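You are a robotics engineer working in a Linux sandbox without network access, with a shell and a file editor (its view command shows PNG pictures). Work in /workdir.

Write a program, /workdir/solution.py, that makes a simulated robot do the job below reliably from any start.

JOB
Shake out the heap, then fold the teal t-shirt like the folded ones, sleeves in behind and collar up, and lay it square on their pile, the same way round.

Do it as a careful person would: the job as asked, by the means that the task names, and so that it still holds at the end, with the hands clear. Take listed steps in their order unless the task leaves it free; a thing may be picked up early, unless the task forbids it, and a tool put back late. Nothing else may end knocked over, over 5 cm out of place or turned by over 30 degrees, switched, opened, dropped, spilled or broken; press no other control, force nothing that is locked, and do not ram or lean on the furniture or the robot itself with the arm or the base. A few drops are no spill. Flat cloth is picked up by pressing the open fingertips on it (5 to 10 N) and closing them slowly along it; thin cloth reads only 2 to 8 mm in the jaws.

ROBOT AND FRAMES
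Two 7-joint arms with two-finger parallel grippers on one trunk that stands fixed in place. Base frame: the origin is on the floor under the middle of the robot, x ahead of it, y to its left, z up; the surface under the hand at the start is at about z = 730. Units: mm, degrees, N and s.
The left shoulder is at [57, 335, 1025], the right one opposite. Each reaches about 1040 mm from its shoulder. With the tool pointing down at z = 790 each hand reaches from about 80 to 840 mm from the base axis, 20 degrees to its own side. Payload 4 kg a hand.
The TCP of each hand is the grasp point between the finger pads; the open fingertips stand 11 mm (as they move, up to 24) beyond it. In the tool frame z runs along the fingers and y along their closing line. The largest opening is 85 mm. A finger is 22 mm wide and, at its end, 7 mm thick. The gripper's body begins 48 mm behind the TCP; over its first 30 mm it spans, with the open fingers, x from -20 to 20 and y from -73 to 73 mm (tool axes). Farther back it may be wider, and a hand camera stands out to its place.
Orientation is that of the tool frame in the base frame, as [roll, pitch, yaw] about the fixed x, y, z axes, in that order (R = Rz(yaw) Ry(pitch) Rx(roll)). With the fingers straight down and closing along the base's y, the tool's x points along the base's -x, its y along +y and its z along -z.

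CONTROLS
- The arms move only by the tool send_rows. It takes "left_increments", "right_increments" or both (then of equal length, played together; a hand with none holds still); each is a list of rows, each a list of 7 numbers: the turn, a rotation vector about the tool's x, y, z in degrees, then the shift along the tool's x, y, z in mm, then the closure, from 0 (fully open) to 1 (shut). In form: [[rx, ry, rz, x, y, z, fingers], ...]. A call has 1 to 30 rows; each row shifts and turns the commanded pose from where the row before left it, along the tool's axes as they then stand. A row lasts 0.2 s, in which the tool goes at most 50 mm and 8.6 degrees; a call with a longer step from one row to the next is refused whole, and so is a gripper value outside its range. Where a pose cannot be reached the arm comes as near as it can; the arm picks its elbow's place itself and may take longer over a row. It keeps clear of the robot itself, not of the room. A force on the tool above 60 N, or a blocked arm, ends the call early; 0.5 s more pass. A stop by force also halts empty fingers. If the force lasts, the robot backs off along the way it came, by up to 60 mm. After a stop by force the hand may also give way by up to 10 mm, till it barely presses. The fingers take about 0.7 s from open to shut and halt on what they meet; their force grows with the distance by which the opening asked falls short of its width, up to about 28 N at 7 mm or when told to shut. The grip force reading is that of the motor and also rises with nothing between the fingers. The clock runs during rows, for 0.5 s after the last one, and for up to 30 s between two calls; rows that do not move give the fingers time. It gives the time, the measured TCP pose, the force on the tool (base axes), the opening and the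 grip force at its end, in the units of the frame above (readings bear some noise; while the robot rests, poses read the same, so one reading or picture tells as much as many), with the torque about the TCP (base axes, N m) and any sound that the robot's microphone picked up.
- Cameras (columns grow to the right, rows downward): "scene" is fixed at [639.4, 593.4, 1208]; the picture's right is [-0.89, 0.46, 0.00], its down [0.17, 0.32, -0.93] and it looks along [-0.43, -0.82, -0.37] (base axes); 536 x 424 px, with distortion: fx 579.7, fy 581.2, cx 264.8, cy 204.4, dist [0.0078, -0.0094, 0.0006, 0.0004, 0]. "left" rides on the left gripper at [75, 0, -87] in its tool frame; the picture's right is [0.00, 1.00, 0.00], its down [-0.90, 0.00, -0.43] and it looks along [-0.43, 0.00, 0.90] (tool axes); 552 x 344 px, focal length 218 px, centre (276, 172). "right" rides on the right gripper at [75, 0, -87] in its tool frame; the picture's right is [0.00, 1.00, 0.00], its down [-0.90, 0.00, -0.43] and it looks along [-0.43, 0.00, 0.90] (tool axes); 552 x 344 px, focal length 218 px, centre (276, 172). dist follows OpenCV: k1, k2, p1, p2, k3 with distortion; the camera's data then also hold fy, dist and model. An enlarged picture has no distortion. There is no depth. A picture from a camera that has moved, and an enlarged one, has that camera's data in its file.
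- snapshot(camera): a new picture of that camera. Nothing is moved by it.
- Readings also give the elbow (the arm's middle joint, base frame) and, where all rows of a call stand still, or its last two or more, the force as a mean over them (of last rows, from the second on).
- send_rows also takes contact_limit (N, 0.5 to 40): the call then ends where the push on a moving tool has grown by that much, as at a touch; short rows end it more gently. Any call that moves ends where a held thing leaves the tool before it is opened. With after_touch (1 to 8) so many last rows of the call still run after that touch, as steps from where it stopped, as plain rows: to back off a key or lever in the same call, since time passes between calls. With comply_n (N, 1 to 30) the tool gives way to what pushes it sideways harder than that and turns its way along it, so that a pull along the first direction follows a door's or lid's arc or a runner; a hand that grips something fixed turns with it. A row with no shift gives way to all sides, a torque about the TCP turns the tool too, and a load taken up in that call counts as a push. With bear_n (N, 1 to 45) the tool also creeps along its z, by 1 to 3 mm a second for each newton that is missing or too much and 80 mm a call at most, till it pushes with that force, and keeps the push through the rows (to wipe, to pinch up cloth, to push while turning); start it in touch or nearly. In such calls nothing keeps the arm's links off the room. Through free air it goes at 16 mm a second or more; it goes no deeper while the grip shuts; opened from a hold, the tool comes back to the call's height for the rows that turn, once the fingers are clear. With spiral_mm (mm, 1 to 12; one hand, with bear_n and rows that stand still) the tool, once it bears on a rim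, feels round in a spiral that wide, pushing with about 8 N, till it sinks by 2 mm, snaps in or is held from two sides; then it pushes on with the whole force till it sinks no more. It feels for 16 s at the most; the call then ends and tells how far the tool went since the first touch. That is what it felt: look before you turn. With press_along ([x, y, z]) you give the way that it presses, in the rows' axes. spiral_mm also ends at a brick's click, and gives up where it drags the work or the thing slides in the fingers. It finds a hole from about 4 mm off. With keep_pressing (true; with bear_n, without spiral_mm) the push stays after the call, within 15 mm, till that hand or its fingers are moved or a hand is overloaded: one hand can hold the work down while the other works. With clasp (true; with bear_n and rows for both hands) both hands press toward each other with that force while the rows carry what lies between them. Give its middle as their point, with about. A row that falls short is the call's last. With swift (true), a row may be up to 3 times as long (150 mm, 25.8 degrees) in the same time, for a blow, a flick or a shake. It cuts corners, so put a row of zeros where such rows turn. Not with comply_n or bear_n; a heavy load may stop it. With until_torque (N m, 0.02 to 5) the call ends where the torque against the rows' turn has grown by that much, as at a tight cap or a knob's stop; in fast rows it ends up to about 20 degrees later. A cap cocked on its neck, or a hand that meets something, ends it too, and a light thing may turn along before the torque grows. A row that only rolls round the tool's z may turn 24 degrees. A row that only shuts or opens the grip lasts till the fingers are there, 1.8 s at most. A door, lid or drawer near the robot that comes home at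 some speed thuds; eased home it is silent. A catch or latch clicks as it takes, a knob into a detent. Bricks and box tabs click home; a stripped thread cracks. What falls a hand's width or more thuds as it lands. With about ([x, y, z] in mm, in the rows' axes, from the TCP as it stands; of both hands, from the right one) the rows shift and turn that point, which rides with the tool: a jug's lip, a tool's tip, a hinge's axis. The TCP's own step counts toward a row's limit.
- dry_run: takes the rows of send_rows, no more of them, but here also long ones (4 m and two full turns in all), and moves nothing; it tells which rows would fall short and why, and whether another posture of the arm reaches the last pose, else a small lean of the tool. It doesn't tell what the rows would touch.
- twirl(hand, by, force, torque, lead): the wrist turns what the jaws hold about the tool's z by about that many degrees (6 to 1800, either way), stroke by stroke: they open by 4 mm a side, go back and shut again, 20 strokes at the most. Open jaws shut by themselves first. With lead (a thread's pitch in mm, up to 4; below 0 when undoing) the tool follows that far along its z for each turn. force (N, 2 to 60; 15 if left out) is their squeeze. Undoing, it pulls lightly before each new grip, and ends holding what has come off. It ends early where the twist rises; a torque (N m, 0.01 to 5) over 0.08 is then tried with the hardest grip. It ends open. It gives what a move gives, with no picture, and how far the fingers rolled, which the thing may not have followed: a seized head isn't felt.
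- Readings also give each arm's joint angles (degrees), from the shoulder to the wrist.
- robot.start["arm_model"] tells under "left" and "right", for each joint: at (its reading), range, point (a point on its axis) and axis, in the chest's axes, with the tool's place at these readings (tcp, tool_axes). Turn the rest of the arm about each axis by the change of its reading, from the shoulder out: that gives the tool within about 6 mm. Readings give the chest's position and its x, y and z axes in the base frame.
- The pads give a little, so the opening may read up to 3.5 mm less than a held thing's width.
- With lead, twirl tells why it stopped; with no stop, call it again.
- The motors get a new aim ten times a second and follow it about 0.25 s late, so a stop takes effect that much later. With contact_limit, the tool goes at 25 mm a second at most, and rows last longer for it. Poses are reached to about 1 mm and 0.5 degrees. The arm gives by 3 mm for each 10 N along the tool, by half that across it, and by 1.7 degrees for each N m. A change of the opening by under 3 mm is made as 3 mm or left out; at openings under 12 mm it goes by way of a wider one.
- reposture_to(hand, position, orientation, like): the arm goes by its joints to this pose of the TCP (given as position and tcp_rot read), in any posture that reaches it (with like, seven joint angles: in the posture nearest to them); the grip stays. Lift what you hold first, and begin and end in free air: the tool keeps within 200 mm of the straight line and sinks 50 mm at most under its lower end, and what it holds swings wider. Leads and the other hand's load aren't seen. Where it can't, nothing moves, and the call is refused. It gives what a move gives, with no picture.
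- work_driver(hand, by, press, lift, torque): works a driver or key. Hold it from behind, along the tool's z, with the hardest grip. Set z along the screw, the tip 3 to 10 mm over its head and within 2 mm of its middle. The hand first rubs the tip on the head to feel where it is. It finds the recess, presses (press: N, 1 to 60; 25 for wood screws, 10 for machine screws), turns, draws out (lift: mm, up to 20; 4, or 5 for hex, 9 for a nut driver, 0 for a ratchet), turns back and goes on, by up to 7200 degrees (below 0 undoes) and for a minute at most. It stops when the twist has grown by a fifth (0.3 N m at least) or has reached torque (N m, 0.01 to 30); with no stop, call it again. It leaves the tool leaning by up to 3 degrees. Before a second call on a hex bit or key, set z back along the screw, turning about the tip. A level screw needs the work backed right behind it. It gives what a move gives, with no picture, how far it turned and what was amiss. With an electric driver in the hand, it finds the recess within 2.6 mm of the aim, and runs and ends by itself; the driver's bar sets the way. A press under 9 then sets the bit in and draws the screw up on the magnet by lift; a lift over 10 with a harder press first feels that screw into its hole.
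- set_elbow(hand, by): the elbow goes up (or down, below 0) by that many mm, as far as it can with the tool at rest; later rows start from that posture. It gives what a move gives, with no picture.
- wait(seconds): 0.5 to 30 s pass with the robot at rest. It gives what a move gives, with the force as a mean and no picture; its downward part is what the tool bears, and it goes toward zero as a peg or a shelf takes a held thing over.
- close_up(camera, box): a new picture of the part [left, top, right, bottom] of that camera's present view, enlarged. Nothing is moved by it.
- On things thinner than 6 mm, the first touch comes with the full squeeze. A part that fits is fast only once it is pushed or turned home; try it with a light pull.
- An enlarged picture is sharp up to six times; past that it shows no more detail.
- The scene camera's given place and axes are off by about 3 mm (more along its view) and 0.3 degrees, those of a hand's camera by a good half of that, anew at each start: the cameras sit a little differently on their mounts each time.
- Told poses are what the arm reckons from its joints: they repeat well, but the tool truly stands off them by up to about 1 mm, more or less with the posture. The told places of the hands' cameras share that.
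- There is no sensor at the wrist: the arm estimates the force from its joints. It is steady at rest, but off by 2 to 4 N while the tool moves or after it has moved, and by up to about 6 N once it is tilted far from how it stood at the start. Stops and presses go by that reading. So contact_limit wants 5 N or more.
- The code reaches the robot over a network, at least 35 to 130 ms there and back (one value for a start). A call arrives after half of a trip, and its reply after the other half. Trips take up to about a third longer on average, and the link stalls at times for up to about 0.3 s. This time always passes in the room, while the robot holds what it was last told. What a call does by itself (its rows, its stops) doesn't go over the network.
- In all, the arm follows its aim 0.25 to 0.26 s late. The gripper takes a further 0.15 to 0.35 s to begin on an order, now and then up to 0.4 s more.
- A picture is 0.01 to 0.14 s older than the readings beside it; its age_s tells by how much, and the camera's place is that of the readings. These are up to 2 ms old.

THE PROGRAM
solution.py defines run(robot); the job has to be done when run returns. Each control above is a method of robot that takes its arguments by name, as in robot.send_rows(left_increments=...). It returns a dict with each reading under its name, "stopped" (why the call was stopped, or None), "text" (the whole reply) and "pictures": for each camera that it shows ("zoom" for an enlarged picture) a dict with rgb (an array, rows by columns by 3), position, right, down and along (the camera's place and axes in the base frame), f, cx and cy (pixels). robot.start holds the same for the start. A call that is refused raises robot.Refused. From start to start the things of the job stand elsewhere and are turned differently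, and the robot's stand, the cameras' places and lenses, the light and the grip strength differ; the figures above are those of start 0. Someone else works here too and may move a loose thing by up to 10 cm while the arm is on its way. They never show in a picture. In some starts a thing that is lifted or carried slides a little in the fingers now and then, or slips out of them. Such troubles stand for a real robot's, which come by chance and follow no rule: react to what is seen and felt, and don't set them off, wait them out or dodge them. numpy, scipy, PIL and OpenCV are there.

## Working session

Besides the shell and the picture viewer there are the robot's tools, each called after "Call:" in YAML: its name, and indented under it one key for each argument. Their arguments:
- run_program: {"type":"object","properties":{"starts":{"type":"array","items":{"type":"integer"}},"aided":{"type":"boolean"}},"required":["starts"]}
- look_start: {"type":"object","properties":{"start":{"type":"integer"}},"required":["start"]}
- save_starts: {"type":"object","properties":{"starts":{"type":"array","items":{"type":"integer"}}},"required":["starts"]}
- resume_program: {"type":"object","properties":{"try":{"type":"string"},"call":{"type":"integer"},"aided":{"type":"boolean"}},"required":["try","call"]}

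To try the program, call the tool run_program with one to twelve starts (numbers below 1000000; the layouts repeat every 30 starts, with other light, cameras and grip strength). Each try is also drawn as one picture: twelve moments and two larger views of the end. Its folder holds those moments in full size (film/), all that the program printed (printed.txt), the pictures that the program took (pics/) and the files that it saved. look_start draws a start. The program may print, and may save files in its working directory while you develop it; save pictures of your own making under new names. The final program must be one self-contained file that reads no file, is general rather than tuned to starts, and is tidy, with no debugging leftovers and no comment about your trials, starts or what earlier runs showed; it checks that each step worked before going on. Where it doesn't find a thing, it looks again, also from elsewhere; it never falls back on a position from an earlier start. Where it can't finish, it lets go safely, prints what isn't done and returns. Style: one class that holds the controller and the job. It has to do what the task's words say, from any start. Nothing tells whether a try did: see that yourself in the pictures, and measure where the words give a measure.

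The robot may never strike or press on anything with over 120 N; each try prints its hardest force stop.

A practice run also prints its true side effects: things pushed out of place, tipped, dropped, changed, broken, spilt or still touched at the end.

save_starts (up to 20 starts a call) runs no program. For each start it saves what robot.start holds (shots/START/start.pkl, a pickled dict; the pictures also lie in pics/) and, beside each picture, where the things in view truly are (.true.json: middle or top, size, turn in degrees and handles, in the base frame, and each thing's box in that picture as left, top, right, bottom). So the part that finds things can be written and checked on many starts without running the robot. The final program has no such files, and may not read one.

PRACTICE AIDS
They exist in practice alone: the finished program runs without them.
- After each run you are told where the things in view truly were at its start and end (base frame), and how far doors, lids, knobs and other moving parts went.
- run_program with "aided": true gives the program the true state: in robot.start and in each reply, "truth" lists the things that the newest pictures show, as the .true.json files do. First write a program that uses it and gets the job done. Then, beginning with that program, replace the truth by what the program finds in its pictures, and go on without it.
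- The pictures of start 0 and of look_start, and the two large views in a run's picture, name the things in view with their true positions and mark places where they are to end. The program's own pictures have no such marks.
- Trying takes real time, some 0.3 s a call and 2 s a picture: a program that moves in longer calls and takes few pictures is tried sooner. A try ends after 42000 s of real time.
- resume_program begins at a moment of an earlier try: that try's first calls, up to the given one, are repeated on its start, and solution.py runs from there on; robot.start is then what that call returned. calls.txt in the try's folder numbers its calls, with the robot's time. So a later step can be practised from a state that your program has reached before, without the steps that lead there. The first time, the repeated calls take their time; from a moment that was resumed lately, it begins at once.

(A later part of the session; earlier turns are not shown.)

View /workdir/tmp/s1.png

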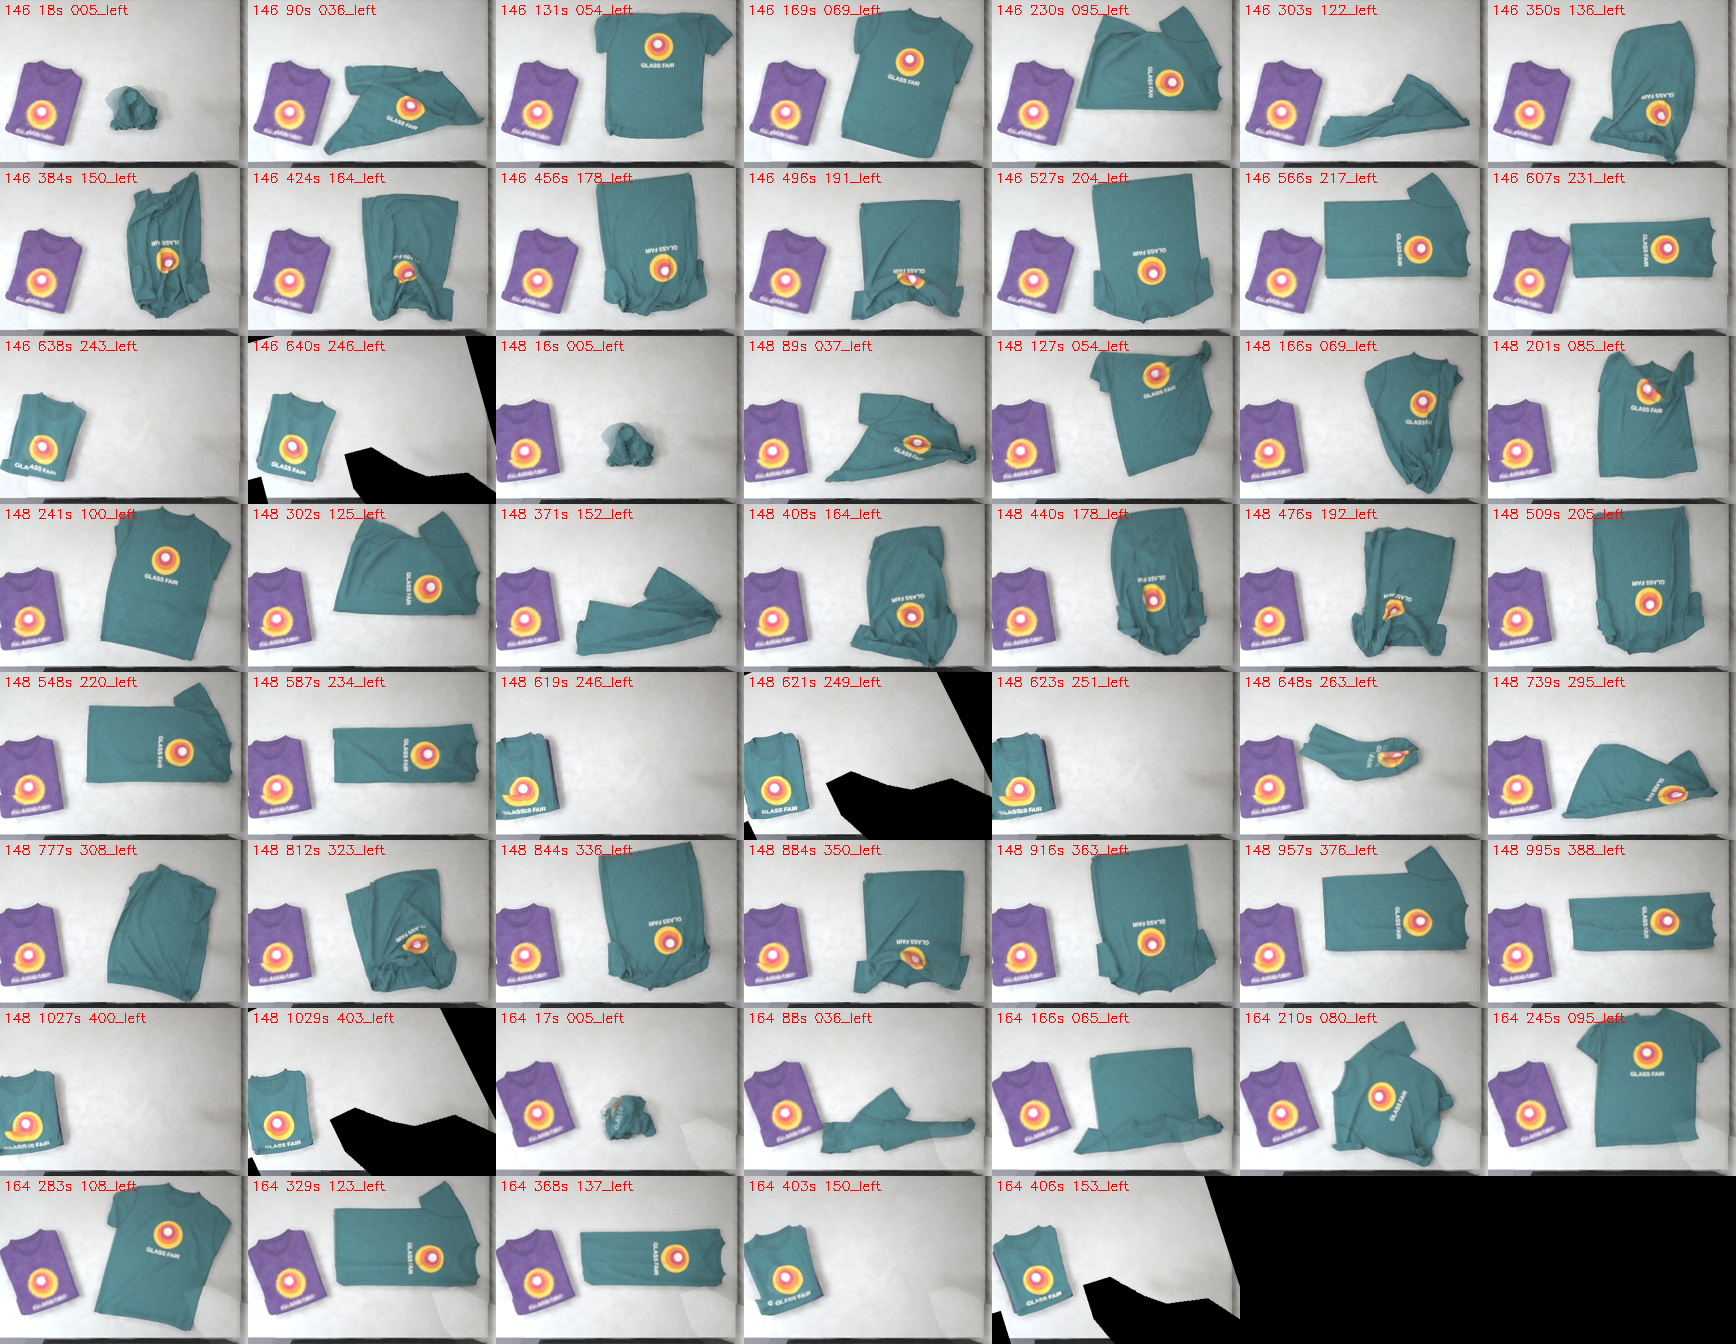

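View /workdir/runs/021_start171/film.png

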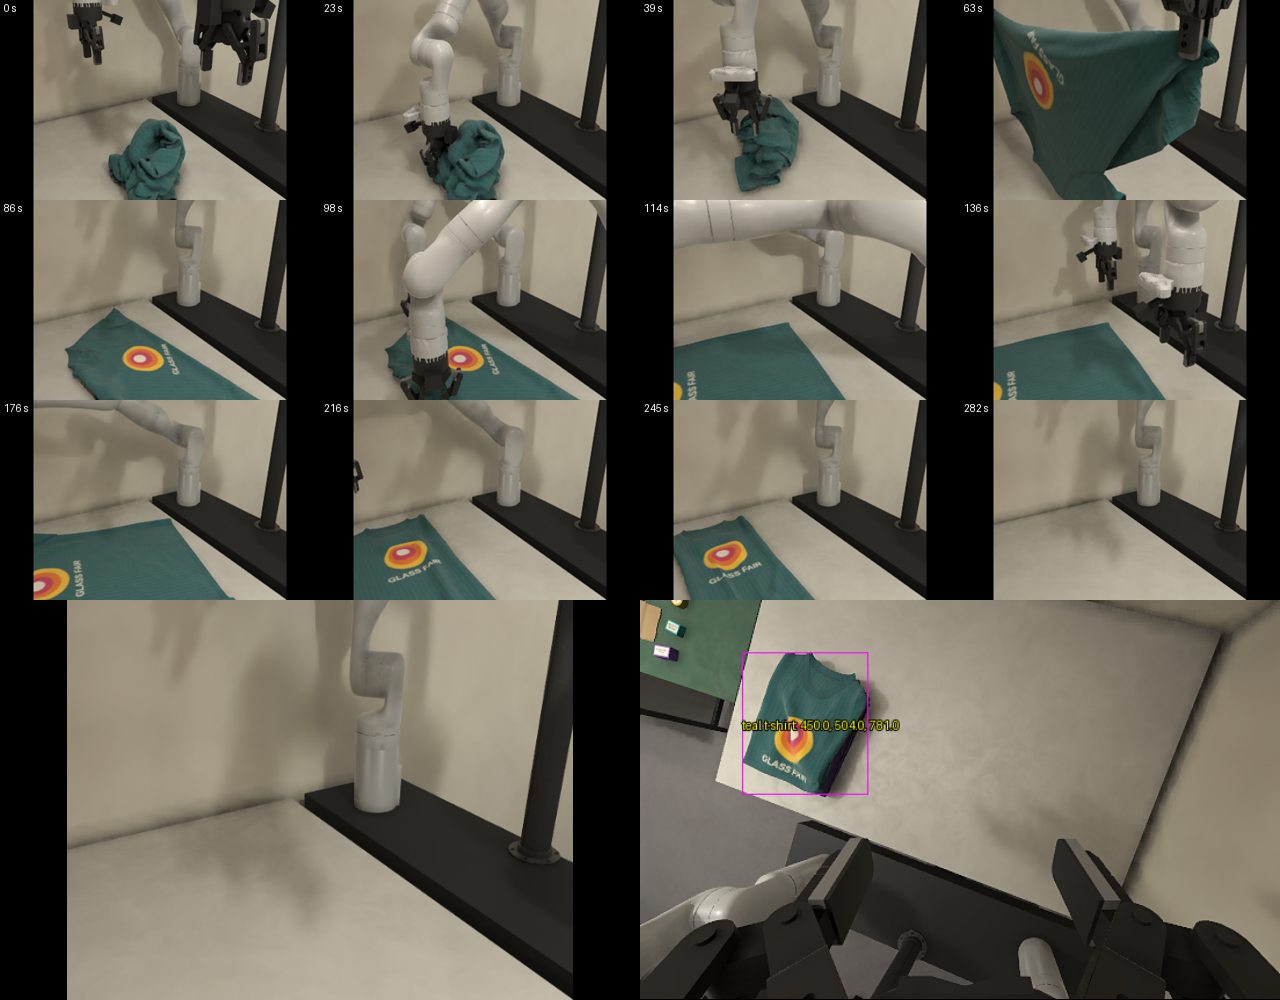

